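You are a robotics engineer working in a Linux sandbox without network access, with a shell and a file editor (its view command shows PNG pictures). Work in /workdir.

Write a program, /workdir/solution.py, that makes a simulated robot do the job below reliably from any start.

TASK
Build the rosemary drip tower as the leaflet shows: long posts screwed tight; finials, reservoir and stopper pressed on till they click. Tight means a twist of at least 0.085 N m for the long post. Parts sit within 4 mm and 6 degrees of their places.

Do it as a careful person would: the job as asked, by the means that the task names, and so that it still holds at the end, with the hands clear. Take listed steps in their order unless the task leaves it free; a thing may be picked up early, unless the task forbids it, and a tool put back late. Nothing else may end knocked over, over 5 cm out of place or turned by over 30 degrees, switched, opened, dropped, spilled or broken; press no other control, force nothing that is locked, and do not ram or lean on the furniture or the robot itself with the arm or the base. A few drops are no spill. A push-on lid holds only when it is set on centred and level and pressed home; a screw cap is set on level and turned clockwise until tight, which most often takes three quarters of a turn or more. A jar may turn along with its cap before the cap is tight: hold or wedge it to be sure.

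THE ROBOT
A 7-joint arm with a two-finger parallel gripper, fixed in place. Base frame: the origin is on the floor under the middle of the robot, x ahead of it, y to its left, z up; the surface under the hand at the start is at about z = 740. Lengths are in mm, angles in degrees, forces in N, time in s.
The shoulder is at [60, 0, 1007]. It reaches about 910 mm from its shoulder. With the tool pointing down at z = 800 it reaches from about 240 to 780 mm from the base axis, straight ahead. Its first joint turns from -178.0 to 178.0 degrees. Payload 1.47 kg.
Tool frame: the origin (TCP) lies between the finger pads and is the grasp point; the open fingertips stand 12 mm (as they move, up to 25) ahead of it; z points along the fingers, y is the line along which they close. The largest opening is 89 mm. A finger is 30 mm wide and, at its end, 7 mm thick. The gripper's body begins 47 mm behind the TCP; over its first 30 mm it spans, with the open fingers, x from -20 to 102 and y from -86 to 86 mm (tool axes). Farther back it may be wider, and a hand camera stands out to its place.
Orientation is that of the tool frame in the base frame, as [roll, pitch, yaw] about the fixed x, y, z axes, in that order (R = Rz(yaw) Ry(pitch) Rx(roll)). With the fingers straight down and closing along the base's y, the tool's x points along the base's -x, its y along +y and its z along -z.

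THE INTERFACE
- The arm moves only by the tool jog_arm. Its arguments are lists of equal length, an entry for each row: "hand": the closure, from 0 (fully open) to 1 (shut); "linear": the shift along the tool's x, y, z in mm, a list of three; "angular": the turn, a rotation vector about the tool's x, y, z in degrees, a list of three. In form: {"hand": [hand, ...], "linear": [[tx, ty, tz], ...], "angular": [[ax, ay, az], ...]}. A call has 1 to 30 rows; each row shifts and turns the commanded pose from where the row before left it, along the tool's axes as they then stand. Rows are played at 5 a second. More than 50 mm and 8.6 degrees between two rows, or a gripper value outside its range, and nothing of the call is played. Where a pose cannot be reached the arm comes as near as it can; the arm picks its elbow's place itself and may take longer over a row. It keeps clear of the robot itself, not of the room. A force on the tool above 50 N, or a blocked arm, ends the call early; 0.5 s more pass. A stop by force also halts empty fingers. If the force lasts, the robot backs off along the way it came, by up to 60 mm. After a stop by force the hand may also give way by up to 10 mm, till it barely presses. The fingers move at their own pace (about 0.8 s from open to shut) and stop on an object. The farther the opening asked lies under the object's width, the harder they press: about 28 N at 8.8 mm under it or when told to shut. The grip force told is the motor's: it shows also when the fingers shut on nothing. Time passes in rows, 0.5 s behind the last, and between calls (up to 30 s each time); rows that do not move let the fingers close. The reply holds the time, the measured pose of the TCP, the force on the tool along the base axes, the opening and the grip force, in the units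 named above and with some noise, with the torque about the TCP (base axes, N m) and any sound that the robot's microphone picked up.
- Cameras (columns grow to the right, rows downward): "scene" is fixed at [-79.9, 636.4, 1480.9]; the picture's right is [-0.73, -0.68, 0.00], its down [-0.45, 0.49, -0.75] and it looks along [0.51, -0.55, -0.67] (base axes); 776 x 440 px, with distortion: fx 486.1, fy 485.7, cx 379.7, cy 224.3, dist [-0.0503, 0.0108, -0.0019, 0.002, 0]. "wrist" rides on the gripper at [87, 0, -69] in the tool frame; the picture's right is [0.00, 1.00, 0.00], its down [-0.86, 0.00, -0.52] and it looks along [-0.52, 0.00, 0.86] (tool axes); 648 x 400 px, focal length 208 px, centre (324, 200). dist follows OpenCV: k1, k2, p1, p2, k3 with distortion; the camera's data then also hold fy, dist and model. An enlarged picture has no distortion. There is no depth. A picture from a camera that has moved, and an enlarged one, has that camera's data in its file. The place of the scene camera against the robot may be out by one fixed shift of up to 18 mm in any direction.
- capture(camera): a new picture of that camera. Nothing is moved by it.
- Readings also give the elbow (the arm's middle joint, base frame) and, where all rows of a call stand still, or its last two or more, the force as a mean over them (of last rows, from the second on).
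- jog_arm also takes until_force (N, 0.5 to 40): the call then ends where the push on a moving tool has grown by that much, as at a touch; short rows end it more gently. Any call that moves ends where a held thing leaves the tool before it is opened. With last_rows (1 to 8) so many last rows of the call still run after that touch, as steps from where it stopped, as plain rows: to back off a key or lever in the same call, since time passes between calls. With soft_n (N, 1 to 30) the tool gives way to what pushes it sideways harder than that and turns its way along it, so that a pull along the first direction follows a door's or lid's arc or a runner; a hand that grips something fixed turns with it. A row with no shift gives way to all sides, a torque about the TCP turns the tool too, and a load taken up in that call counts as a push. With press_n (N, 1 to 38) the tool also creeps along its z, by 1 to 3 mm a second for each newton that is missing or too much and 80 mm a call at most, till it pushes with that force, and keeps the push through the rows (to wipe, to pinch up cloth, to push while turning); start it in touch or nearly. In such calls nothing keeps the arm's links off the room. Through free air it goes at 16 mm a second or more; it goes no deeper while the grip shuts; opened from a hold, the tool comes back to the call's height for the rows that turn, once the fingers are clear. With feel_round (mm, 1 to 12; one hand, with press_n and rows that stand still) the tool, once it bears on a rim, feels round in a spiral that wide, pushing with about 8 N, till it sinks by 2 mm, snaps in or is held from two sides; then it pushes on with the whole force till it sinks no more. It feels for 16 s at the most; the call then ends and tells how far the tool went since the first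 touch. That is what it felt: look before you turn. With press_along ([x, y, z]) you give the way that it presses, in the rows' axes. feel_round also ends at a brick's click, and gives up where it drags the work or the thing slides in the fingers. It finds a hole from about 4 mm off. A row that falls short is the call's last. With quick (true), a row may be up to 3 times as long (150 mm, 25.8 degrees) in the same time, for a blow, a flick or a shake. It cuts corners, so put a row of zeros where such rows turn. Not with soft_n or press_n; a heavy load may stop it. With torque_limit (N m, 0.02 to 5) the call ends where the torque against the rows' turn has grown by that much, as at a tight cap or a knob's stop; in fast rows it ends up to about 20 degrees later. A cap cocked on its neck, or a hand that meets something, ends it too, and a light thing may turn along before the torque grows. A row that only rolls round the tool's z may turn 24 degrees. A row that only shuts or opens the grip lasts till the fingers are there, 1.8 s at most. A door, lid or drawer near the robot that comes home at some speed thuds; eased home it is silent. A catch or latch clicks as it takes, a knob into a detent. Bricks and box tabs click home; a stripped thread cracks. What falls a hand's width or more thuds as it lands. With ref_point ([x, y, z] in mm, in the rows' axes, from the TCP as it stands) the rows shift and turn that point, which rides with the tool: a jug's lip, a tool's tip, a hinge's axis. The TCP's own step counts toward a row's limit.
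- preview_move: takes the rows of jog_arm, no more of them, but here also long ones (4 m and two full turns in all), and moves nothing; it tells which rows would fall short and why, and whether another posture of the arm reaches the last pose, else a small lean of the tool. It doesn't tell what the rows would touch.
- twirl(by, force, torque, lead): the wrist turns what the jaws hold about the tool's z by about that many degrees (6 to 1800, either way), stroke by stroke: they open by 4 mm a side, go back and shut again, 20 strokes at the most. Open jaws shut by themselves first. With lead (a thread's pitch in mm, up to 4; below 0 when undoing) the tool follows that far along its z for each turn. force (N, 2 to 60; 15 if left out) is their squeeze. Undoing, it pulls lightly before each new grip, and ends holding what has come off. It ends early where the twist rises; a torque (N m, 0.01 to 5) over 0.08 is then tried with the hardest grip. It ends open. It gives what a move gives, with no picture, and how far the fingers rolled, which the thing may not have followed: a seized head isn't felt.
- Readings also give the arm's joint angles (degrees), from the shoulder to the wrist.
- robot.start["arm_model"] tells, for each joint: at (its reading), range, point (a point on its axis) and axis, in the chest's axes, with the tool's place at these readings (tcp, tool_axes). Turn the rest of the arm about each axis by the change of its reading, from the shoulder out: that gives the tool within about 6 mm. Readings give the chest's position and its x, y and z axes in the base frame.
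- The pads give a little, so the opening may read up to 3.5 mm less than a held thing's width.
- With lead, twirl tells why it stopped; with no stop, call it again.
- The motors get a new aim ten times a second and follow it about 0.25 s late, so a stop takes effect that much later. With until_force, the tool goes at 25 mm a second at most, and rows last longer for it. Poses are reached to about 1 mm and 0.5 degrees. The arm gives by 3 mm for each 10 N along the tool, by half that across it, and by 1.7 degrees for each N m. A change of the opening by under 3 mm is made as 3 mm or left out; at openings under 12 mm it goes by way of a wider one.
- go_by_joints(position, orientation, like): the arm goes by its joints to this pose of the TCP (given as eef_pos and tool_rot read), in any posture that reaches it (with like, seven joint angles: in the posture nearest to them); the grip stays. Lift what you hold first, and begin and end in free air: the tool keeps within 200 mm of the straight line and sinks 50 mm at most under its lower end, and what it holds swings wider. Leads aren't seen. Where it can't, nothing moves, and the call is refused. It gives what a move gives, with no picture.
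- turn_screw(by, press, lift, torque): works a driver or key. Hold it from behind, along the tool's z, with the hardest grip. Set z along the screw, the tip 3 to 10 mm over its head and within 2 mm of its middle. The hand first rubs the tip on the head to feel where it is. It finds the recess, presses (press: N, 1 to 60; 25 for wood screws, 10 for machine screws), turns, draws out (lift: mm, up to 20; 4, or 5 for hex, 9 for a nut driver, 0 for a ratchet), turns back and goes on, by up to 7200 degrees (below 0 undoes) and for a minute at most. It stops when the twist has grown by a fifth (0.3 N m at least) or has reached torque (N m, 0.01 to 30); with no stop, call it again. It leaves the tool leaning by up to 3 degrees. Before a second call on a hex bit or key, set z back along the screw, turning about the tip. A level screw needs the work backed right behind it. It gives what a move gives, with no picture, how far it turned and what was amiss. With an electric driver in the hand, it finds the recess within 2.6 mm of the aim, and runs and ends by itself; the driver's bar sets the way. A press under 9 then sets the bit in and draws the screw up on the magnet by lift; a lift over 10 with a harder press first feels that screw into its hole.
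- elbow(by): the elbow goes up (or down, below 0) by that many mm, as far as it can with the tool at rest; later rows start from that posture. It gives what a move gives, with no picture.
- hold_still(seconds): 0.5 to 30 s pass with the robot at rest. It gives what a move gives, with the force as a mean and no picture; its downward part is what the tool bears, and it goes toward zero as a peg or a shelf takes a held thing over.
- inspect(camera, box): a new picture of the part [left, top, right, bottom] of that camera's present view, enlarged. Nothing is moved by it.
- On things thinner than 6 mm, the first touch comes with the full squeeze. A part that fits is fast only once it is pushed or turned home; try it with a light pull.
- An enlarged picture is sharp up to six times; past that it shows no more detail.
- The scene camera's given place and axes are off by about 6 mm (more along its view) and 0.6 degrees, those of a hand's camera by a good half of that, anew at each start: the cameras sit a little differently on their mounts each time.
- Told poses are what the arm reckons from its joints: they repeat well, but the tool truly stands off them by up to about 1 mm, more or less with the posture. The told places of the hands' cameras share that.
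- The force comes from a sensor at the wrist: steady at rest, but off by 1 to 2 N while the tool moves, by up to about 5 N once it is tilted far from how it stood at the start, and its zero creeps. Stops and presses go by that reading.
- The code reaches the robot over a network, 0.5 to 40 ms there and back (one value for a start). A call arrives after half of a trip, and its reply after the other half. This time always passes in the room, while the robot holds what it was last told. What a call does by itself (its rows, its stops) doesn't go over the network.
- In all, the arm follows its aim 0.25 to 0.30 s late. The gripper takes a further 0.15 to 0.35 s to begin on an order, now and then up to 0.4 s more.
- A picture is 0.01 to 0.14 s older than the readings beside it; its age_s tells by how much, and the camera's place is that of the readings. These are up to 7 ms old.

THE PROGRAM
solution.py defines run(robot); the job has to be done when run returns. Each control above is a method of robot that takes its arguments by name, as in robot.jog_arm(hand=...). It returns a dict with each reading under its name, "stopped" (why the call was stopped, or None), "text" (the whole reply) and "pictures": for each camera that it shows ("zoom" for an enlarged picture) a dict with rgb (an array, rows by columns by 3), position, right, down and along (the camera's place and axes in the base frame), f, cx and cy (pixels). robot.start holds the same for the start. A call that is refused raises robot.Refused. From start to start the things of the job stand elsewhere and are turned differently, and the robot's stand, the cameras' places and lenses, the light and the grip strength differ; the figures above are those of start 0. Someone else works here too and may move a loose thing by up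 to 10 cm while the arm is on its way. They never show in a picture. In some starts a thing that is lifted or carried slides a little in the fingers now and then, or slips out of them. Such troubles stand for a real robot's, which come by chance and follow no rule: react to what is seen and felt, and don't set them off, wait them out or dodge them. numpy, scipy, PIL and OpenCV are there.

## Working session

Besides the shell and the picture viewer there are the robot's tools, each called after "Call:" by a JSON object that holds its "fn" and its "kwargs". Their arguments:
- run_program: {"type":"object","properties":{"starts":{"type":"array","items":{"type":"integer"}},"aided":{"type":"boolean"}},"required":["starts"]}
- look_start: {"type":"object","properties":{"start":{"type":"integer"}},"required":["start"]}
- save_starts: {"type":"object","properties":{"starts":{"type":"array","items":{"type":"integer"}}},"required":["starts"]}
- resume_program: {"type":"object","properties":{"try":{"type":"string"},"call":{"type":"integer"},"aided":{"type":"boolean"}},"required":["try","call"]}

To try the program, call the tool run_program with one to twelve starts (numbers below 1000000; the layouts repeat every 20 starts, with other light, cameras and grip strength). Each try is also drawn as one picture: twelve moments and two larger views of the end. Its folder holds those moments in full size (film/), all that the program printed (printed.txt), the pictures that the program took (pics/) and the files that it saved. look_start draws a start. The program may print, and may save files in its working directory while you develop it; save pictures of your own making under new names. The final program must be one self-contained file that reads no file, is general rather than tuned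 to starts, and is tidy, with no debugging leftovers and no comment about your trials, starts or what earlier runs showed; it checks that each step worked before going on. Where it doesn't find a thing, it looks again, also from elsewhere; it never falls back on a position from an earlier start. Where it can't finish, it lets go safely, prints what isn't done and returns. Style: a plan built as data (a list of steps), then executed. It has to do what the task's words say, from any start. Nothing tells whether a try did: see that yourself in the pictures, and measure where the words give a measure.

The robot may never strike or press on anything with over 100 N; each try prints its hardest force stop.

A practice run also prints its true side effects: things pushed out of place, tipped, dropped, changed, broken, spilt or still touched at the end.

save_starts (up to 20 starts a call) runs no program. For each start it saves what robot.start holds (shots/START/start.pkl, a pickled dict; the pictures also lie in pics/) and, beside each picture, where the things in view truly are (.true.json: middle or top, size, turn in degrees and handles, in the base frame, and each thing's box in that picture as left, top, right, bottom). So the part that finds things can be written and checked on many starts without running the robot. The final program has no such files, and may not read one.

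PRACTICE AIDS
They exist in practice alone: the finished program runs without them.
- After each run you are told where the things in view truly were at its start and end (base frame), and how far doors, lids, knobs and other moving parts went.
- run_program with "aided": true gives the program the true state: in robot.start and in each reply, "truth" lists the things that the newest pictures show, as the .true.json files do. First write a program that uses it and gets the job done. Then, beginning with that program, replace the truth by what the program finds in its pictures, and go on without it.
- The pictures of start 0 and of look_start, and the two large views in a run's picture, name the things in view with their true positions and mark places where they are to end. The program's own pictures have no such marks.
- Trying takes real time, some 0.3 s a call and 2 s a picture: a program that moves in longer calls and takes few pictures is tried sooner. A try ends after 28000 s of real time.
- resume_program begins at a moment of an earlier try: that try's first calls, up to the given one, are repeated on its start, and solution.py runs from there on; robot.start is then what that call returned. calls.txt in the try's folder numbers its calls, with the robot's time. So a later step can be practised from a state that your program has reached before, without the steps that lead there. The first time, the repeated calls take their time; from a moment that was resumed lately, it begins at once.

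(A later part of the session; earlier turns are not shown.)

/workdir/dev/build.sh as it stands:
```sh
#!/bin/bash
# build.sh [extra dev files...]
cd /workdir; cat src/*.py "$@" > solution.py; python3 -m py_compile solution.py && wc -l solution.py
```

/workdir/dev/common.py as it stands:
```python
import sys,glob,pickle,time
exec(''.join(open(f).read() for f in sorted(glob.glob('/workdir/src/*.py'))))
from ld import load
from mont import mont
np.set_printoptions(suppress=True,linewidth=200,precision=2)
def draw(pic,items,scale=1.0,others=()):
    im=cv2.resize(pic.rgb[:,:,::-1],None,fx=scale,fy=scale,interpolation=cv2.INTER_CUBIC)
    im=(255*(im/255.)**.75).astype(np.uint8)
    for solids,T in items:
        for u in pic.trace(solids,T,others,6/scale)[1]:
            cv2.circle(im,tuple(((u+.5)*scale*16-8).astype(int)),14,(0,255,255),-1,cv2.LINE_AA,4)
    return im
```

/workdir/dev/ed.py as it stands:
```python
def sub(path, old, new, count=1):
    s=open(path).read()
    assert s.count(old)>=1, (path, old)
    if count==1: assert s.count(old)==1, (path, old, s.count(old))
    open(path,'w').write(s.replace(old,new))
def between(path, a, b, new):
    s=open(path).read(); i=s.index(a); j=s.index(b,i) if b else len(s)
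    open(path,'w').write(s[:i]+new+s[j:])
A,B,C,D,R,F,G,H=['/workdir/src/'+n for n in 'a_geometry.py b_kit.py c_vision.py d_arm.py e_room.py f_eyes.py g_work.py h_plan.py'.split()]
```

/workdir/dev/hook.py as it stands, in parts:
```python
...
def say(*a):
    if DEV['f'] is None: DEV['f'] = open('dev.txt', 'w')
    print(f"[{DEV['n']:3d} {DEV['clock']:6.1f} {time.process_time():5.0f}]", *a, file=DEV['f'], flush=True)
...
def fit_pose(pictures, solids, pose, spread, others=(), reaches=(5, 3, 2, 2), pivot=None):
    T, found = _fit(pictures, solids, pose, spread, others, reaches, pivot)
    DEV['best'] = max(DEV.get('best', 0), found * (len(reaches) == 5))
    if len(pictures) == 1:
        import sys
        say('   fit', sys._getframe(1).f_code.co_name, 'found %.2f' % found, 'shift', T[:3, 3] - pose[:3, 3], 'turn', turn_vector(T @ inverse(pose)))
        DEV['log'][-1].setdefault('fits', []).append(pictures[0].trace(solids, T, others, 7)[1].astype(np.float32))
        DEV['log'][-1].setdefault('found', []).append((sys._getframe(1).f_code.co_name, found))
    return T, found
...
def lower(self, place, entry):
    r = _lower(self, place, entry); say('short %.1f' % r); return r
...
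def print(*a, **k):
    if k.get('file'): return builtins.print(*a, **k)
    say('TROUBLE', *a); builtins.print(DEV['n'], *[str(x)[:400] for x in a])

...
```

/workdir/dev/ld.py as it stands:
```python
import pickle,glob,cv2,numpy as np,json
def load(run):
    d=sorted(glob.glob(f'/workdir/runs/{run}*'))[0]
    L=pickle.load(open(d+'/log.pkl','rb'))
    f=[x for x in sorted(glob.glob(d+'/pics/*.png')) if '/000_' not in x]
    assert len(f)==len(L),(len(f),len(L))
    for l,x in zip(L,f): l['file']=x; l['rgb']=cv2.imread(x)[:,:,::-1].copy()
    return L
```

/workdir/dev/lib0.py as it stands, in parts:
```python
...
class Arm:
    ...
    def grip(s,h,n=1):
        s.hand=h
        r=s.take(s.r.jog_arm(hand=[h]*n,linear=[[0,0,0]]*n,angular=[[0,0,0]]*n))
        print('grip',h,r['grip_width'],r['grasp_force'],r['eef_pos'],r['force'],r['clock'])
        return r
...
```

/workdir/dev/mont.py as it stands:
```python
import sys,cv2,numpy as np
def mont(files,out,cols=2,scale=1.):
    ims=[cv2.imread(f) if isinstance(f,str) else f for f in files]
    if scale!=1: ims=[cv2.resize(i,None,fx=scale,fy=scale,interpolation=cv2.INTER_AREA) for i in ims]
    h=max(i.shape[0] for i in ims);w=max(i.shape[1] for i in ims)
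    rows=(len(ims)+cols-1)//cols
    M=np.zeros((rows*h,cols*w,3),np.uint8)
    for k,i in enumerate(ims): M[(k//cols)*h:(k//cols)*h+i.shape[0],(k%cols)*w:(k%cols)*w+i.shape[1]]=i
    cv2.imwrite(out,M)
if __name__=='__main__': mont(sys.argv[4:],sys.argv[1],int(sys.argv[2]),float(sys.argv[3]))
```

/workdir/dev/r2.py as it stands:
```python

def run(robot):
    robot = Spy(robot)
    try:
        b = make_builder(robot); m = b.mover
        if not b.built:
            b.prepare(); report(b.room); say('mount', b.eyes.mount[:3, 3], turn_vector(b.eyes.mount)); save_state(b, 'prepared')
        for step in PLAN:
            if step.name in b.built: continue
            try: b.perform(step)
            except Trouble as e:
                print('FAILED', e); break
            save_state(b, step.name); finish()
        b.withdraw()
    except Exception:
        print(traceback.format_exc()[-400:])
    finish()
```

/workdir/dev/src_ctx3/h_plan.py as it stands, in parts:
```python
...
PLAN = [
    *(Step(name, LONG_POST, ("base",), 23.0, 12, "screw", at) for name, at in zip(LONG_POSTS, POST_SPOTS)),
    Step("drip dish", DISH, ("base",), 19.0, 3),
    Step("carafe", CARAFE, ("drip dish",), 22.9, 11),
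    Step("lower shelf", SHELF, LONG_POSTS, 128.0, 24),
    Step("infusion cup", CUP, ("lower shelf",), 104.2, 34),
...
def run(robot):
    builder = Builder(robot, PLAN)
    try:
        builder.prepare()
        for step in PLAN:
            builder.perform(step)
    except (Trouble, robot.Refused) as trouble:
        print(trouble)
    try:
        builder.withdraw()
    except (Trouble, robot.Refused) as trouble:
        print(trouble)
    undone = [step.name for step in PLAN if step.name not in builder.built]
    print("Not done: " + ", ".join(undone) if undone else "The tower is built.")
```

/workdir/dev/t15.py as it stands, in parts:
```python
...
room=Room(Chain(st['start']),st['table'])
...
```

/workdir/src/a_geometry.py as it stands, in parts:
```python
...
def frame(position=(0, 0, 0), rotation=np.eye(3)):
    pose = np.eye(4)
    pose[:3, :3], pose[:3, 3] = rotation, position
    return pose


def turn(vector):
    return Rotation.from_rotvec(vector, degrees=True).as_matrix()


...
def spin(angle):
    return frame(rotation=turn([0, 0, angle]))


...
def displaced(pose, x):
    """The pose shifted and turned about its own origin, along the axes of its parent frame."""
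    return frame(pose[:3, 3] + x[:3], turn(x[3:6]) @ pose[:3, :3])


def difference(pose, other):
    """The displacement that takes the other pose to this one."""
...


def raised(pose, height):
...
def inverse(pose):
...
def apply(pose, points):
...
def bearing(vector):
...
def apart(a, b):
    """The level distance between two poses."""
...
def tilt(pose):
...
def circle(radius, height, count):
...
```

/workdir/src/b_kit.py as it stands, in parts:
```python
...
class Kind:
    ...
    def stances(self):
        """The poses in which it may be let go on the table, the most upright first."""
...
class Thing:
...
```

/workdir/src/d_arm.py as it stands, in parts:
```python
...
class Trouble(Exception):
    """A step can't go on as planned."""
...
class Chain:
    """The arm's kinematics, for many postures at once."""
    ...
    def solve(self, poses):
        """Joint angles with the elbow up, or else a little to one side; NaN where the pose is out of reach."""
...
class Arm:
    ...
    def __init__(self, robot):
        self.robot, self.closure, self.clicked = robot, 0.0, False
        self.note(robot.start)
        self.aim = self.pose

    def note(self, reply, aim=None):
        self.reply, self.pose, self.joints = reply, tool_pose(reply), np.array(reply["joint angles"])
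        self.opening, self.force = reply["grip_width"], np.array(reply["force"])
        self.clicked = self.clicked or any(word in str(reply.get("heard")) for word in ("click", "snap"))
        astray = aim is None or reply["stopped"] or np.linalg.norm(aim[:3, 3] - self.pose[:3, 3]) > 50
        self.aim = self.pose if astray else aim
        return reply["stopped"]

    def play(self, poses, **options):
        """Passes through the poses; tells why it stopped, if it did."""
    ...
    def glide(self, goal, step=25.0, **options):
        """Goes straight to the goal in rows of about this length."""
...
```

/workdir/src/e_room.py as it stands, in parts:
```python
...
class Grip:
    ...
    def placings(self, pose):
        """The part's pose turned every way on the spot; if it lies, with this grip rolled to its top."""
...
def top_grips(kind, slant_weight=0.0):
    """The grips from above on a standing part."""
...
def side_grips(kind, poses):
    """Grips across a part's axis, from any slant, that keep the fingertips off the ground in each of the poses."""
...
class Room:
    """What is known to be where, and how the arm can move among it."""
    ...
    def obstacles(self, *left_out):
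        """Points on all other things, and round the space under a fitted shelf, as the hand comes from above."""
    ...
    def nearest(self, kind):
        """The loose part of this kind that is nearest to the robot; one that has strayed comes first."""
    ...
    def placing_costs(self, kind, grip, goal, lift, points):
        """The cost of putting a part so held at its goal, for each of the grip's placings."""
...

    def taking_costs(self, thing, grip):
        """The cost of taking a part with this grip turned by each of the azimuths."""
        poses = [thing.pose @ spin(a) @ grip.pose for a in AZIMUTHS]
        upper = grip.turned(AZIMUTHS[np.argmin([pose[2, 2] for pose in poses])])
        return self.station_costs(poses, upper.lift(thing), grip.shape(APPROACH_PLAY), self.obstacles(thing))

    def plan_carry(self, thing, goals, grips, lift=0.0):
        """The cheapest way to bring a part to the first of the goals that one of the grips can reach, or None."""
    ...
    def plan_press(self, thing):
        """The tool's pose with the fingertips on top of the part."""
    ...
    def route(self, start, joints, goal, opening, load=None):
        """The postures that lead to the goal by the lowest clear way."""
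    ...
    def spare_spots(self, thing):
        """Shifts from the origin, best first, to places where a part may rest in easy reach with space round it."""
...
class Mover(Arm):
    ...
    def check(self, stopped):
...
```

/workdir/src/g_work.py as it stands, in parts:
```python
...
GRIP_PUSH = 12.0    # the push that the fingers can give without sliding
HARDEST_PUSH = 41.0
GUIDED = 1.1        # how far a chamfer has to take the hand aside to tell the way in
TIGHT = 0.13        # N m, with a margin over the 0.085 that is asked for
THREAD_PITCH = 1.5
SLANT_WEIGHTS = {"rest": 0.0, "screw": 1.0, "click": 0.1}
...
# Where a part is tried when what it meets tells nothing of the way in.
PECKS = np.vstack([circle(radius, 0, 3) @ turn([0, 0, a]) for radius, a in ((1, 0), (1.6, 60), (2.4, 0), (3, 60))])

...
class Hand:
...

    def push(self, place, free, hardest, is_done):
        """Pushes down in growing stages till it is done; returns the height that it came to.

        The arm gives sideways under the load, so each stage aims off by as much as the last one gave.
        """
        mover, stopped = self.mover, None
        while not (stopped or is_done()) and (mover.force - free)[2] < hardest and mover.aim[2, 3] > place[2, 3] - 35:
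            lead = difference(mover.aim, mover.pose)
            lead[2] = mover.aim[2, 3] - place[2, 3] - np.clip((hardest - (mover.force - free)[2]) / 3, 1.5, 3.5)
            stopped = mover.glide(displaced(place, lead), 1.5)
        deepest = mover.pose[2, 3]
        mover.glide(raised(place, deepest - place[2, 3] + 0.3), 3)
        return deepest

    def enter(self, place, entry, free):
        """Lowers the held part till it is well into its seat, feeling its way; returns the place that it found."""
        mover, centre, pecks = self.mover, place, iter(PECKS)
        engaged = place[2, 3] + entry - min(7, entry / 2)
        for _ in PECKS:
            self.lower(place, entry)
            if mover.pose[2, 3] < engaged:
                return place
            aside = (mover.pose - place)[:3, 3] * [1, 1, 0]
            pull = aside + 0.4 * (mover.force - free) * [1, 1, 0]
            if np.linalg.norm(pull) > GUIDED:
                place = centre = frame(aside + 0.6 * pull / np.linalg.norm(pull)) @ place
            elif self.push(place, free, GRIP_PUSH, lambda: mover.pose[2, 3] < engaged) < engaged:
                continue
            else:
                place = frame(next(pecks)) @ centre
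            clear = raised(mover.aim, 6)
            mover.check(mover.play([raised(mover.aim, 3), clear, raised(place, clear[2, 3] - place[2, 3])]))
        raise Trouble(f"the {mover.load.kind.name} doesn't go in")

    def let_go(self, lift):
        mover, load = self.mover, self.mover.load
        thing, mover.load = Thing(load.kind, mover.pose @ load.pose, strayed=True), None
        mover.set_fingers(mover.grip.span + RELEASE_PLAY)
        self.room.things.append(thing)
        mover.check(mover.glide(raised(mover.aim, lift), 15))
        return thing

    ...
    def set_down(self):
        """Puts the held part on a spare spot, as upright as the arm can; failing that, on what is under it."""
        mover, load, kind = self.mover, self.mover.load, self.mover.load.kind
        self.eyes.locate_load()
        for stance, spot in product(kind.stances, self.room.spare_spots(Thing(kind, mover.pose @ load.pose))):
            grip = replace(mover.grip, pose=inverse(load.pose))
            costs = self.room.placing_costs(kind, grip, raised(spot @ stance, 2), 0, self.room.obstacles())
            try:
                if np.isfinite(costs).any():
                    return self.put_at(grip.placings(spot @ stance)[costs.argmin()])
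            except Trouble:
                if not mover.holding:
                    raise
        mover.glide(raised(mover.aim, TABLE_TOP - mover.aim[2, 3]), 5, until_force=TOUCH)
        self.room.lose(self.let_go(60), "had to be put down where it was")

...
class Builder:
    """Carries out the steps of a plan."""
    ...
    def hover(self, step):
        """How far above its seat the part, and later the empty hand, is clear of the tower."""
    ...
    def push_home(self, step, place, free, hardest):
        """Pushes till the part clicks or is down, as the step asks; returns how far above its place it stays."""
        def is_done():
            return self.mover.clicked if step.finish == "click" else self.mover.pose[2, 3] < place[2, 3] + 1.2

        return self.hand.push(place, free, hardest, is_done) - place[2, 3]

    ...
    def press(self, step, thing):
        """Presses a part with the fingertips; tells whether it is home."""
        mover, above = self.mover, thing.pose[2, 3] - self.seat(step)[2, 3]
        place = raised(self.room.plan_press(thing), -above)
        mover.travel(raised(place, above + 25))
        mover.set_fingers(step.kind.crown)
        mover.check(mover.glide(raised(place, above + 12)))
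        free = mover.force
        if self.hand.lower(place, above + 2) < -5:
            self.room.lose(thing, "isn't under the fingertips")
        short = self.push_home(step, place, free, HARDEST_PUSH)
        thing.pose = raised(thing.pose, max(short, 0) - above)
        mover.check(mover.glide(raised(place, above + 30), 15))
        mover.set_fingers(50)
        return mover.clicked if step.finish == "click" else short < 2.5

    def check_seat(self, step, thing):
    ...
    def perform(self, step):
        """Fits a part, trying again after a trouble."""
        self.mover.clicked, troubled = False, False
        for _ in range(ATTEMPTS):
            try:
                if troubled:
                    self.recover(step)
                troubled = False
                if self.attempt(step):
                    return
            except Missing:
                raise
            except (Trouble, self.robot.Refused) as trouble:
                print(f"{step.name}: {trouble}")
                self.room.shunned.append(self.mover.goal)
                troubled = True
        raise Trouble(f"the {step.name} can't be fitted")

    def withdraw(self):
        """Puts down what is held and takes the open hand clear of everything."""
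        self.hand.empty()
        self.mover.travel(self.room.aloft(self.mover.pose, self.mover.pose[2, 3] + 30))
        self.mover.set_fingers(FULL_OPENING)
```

```bash
cd /workdir/dev; cat > e61.py <<'E'
from ed import *
sub(G,'''GUIDED = 1.1        # how far a chamfer has to take the hand aside to tell the way in
''','''GUIDING = 2.5       # the sideways push by which a chamfer tells the way in
SIDE_GIVE = 0.12    # mm for each newton
''')
sub(G,'''PECKS = np.vstack([circle(radius, 0, 3) @ turn([0, 0, a]) for radius, a in ((1, 0), (1.6, 60), (2.4, 0), (3, 60))])''',
'''PECKS = np.vstack([np.zeros(3)] + [circle(0.8 * n, 0, 3) @ turn([0, 0, 60 * (n - 1)]) for n in (1, 2, 3, 4)])''')
between(G,"    def push(self, place","    def let_go(",'''    def push(self, place, free, hardest, is_done):
        """Pushes down in growing stages till it is done; returns the height that it came to and the force there.

        The arm gives sideways under the load, so each stage aims off by as much as the last one gave and strained.
        """
        mover, touch, stopped = self.mover, self.mover.pose, None
        while not (stopped or is_done()) and (mover.force - free)[2] < hardest and mover.aim[2, 3] > place[2, 3] - 35:
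            lead, felt = difference(mover.aim, mover.pose), mover.force - free
            lead[:2] += SIDE_GIVE * felt[:2]
            lead[2] = mover.aim[2, 3] - touch[2, 3] - np.clip((hardest - felt[2]) / 3, 1.5, 3.5)
            stopped = mover.glide(displaced(touch, lead), 1.5)
        deepest, felt = mover.pose[2, 3], mover.force - free
        mover.glide(raised(place, deepest - place[2, 3] + 0.3), 3)
        return deepest, felt

    def enter(self, seen, entry, free):
        """Lowers the held part till it is well into its seat, feeling its way; returns the place that it found."""
        mover, place, centre, peck = self.mover, seen, frame(), 0
        engaged = seen[2, 3] + entry - min(7, entry / 2)

        def guides(felt):
            return np.hypot(*felt[:2]) > max(GUIDING, 0.3 * felt[2])

        for _ in PECKS[1:]:
            self.lower(place, entry)
            if mover.pose[2, 3] < engaged:
                return place
            deepest, felt = self.push(place, free, GRIP_PUSH,
                                      lambda: mover.pose[2, 3] < engaged or guides(mover.force - free))
            if deepest < engaged:
                continue
            peck += 1
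            if guides(felt) and apart(place, seen) < 4:
                way = frame((place - seen)[:3, 3]) @ spin(bearing(felt))
                centre, peck = way @ frame([0.5 + SIDE_GIVE * np.hypot(*felt[:2]), 0, 0]), 0
            place, clear = frame(apply(centre, PECKS[peck])) @ seen, raised(mover.aim, 6)
            mover.check(mover.play([raised(mover.aim, 3), clear, raised(place, clear[2, 3] - place[2, 3])]))
        raise Trouble(f"the {mover.load.kind.name} doesn't go in")

''')
sub(G,"return self.hand.push(place, free, hardest, is_done) - place[2, 3]","return self.hand.push(place, free, hardest, is_done)[0] - place[2, 3]")
E
python3 e61.py; cat ../src/a_geometry.py | sed -n 1,110p
```

```text
"""Builds the rosemary drip tower from its leaflet.

Every part is a solid of revolution of known profile.  The wrist camera finds parts and seats by
fitting these profiles to the edges in its pictures, a planner picks grips and paths that keep the
hand and the arm clear of everything else, and each step is checked by feel and by sight.
Lengths are in mm, angles in degrees, forces in N; poses are 4 x 4 matrices in the base frame.
"""
import time
from copy import copy
from dataclasses import dataclass, replace
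from functools import cached_property
from itertools import product

import cv2
import numpy as np
from scipy.spatial.transform import Rotation

# ---------------------------------------------------------------- geometry

FAR = 25.0   # gaps wider than this aren't measured


def frame(position=(0, 0, 0), rotation=np.eye(3)):
    pose = np.eye(4)
    pose[:3, :3], pose[:3, 3] = rotation, position
    return pose


def turn(vector):
    return Rotation.from_rotvec(vector, degrees=True).as_matrix()


def turn_vector(rotation):
    return Rotation.from_matrix(rotation[:3, :3]).as_rotvec(degrees=True)


def spin(angle):
    return frame(rotation=turn([0, 0, angle]))


def nudge(x):
    """The pose given by a shift and a rotation vector."""
    return frame(x[:3], turn(x[3:6]))


def displaced(pose, x):
    """The pose shifted and turned about its own origin, along the axes of its parent frame."""
    return frame(pose[:3, 3] + x[:3], turn(x[3:6]) @ pose[:3, :3])


def difference(pose, other):
    """The displacement that takes the other pose to this one."""
    return np.r_[(pose - other)[:3, 3], turn_vector(pose @ inverse(other))]


def raised(pose, height):
    return frame([0, 0, height]) @ pose


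def inverse(pose):
    return np.linalg.inv(pose)


def apply(pose, points):
    return np.asarray(points, float) @ pose[:3, :3].T + pose[:3, 3]


def bearing(vector):
    return np.degrees(np.arctan2(vector[1], vector[0]))


def apart(a, b):
    """The level distance between two poses."""
    return np.linalg.norm(a[:2, 3] - b[:2, 3])


def tilt(pose):
    return np.degrees(np.arccos(np.clip(pose[2, 2], -1, 1)))


def lies(pose):
    return 3 < tilt(pose) < 177


def circle(radius, height, count):
    t = np.linspace(0, 2 * np.pi, count, endpoint=False)
    return np.c_[radius * np.cos(t), radius * np.sin(t), np.full(count, float(height))]


def grid(radius, step):
    """Level shifts that fill a square."""
    ticks = np.arange(-int(radius / step), int(radius / step) + 1) * step
    return np.stack(np.meshgrid(ticks, ticks, [0.0]), -1).reshape(-1, 3)


def cube(radius, step):
    """Shifts that fill a cube."""
    ticks = np.arange(-int(radius / step), int(radius / step) + 1) * step
    return np.stack(np.meshgrid(ticks, ticks, ticks), -1).reshape(-1, 3)


class Lathe:
    """A solid of revolution about an upright axis; its profile lists (radius, height) anticlockwise."""

    def __init__(self, profile, at=(0, 0), opaque=True):
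        self.profile = np.array(profile, float)
        self.at = np.array([at[0], at[1], 0.0])
        self.opaque = opaque
        self.radius = self.profile[:, 0].max()
        self.low, self.high = self.profile[:, 1].min(), self.profile[:, 1].max()
```

```bash
cd /workdir/dev; cat > e62.py <<'E'
from ed import *
sub(G,'''            grip = replace(mover.grip, pose=inverse(load.pose))
            costs = self.room.placing_costs(kind, grip, raised(spot @ stance, 2), 0, self.room.obstacles())
''','''            grip = replace(mover.grip, pose=inverse(load.pose))
            costs = self.room.resting_costs(kind, grip, spot @ stance)
''')
sub(R,'''    def taking_costs(self''','''    def resting_costs(self, kind, grip, goal):
        """The same for a spare spot, where a part that lies with its top away from the robot is hard to stand up."""
        outward = spin(bearing(goal[:3, 3] - self.chain.shoulder))[:, 0] * (tilt(goal) > kind.rights + 1)
        away = np.array([max(pose[:, 2] @ outward, 0) for pose in grip.placings(goal)])
        return self.placing_costs(kind, grip, raised(goal, 2), 0, self.obstacles()) + 30 * away

    def taking_costs(self''')
sub(D,'''        self.robot, self.closure, self.clicked = robot, 0.0, False
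''','''        self.robot, self.closure, self.clicked, self.popped = robot, 0.0, False, False
''')
sub(D,'''        astray = aim''','''        self.popped = self.popped or "pop" in str(reply.get("heard"))
        astray = aim''')
sub(G,'''        return mover.clicked if step.finish == "click" else short < 2.5
''','''        return mover.clicked or step.name in self.built if step.finish == "click" else short < 2.5
''')
sub(G,'''            except (Trouble, self.robot.Refused) as trouble:
                print(f"{step.name}: {trouble}")''','''            except Exception as trouble:
                print(f"{step.name}: {trouble}")''')
sub(G,'''    def withdraw(self):''','''    def mend(self, plan):
        """Presses the clicked parts on again, as far as their tops are free, if one was heard to come off."""
        done = [step for step in plan if step.name in self.built]
        if self.mover.popped:
            self.mover.popped = False
            for step in done:
                if step.finish == "click" and not any(step.name in other.on for other in done):
                    self.built[step.name].fitted = False
                    self.perform(step)

    def is_done(self, step):
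        return step.name in self.built and self.built[step.name].fitted

    def withdraw(self):''')
sub(H,'''            builder.perform(step)
    except (Trouble, robot.Refused) as trouble:''','''            builder.perform(step)
            builder.mend(PLAN)
    except Exception as trouble:''')
sub(H,'''    except (Trouble, robot.Refused) as trouble:''','''    except Exception as trouble:''')
sub(H,"if step.name not in builder.built]","if not builder.is_done(step)]")
sub('/workdir/dev/r2.py',"try: b.perform(step)","try: b.perform(step); b.mend(PLAN)")
sub('/workdir/dev/hook.py',"    say('TROUBLE', *a);","""    import sys
    if sys.exc_info()[0] and not issubclass(sys.exc_info()[0], Trouble): a = a + ('BUG', traceback.format_exc()[-350:]); say(traceback.format_exc())
    say('TROUBLE', *a);""")
E
python3 e62.py; cat st0.py; cat t15.py | head -50
```

```text
from common import *
kinds={k.name:k for k in list(globals().values()) if isinstance(k,Kind)}
def room_at(run,n):
    d=sorted(glob.glob(f'/workdir/runs/{run}*'))[0]
    S=pickle.load(open(d+'/states.pkl','rb')); st=S[max(k for k in S if k<=n)]
    room=Room(Chain(st['start']),st['table']); things=[x[:3] for x in st['things']]
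    L=[l for l in pickle.load(open(d+'/log.pkl','rb')) if st['n']<l['n']<=n]
    if L: things=L[-1]['things']
    room.things=[Thing(kinds[k],p,f) for k,p,f in things]
    return room
# staging planner offline: every kind, every rest, random places
from common import *
st=pickle.load(open(glob.glob(f'/workdir/runs/024_start{sys.argv[1]}*')[0]+'/states.pkl','rb'))
st=st[sorted(st)[int(sys.argv[2])]]
kinds={k.name:k for k in list(globals().values()) if isinstance(k,Kind)}
room=Room(Chain(st['start']),st['table'])
room.things=[Thing(kinds[k],p,f) for k,p,f,n in st['things']]
rng=np.random.default_rng(int(sys.argv[3]))
for kind in [k for k in kinds.values() if k.width and not k.symmetry and (len(sys.argv)<5 or k.name in sys.argv[4:])]:
    for rest in kind.rests[1:]:
        places=room.free_places(10.,kind.size+8); r=np.linalg.norm(places[:,:2]-[60,0],axis=1); places=places[(r<780)&(r>300)]
        p=places[rng.integers(len(places))]; yaw=rng.uniform(0,360)
        th=Thing(kind,frame(p)@spin(yaw)@rest); room.things.append(th)
        out=f'{kind.name} tilt {tilt(rest):.0f} r {np.hypot(p[0]-60,p[1]):.0f} dir {(yaw-bearing(p-[60,0,0])+180)%360-180:.0f}:'
        t0=time.time()
        for _ in range(3):
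            spots=room.spare_spots(th)[:3]
            for goal in [g for g in kind.stances if tilt(g)<tilt(th.pose)+5]:
                c=room.plan_carry(th,[s@goal for s in spots],side_grips(kind,[th.pose,goal]))
                if c: break
            if not c: out+=' NONE'; break
            out+=f' ->{tilt(goal):.0f} (lean {180-tilt(c.grip.pose):.0f} w{c.grip.width:.0f} q{c.grip.cost:.1f} c{c.cost:.1f})'
            costs=room.placing_costs(kind,c.grip,spots[0]@goal,0,room.obstacles(th))
            th.pose=c.grip.placings(spots[0]@goal)[costs.argmin()]
            if tilt(goal)<=kind.rights+1: break
        print(out,'%.0fs'%(time.time()-t0),flush=True); room.things.remove(th)
```

```bash
cd /workdir/dev; cat common.py; cat > t30.py <<'E'
# offline: plans and routes of every step in saved states
from common import *
import common
kinds={k.name:k for k in list(globals().values()) if isinstance(k,Kind)}
for d in sorted(sum([glob.glob(f'/workdir/runs/{r}') for r in sys.argv[1:]],[])):
    try: S=pickle.load(open(d+'/states.pkl','rb'))
    except Exception: continue
    out=d.split('/')[-1]+':'
    for n in sorted(S):
        st=S[n]; room=Room(Chain(st['start']),st['table']); b=Builder.__new__(Builder); b.room=room; b.built={}
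        for k,p,f,name in st['things']:
            room.things.append(Thing(kinds[k],p,f))
            if name: b.built[name]=room.things[-1]
        todo=[s for s in PLAN if s.name not in b.built]
        if not todo: continue
        step=todo[0]
        try: thing=room.nearest(step.kind)
        except Trouble: continue
        seat,lift=b.seat(step),b.hover(step)
        grips=top_grips(step.kind,SLANT_WEIGHTS[step.finish]) if tilt(thing.pose)<45 else []
        c=room.plan_carry(thing,[seat],grips,lift); tag=''
        if c is None:
            kind=thing.kind; goals=[s@kind.stances[0] for s in room.spare_spots(thing)[:4]]
            c=tilt(thing.pose)<45 and room.plan_carry(thing,goals,top_grips(kind))
            if not c and not kind.symmetry: c=room.plan_carry(thing,goals,side_grips(kind,[thing.pose,kind.stances[0]]))
            out+=f' [{step.name} staged {"NONE" if not c else round(c.cost)}]'; continue
        if c.cost>8: out+=f' [{step.name} c{c.cost:.0f}]'
        pick=raised(thing.pose@c.grip.pose,c.grip.lift(thing)); put=raised(seat@spin(c.turn)@c.grip.pose,lift)
        try:
            room.route(st['aim'],room.chain.solve([st['aim']])[0],pick,c.grip.span+14)
            room.things.remove(thing)
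            room.route(pick,room.chain.solve([pick])[0],put,c.grip.width,Thing(thing.kind,inverse(c.grip.pose)))
        except Trouble as e: out+=f' [{step.name} NOROUTE]'
        if step.finish=='click':
            t=Thing(step.kind,raised(seat,2)); room.things.append(t)
            try: room.plan_press(t)
            except Trouble: out+=f' [{step.name} NOPRESS]'
    print(out,flush=True)
E
(timeout 560 python3 t30.py '026_start1' '026_start1[0-4]' > /tmp/o1.txt 2>&1 &) ; timeout 560 python3 t30.py '026_start7' '026_start1[5-9]' > /tmp/o2.txt 2>&1; sleep 20; cat /tmp/o1.txt /tmp/o2.txt
```

```text
import sys,glob,pickle,time
exec(''.join(open(f).read() for f in sorted(glob.glob('/workdir/src/*.py'))))
from ld import load
from mont import mont
np.set_printoptions(suppress=True,linewidth=200,precision=2)
def draw(pic,items,scale=1.0,others=()):
    im=cv2.resize(pic.rgb[:,:,::-1],None,fx=scale,fy=scale,interpolation=cv2.INTER_CUBIC)
    im=(255*(im/255.)**.75).astype(np.uint8)
    for solids,T in items:
        for u in pic.trace(solids,T,others,6/scale)[1]:
            cv2.circle(im,tuple(((u+.5)*scale*16-8).astype(int)),14,(0,255,255),-1,cv2.LINE_AA,4)
    return im
026_start1:
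026_start10: [drip dish staged 2] [reservoir staged 11]
026_start11: [long post 3 c11] [drip dish staged 3] [reservoir staged 17]
026_start12:
026_start13: [reservoir staged 13]
026_start14: [long post 3 c8] [finial 3 c12] [reservoir staged 13]
026_start15: [reservoir staged 12]
026_start16: [long post 1 c13] [long post 2 c13] [long post 3 c15] [upper shelf c14]
026_start17: [reservoir staged 13]
026_start18: [reservoir staged 16]
026_start19: [long post 2 c13] [long post 3 c19] [carafe staged 8] [reservoir staged 12]
026_start7: [reservoir staged 11]
```

```bash
cd /workdir; grep -n "def mend\|def resting_costs\|GUIDING" src/*.py | head; dev/build.sh dev/hook.py dev/r2.py
```

```text
src/e_room.py:197:    def resting_costs(self, kind, grip, goal):
src/g_work.py:6:GUIDING = 2.5       # the sideways push by which a chamfer tells the way in
src/g_work.py:86:            return np.hypot(*felt[:2]) > max(GUIDING, 0.3 * felt[2])
src/g_work.py:356:    def mend(self, plan):
2089 solution.py
```

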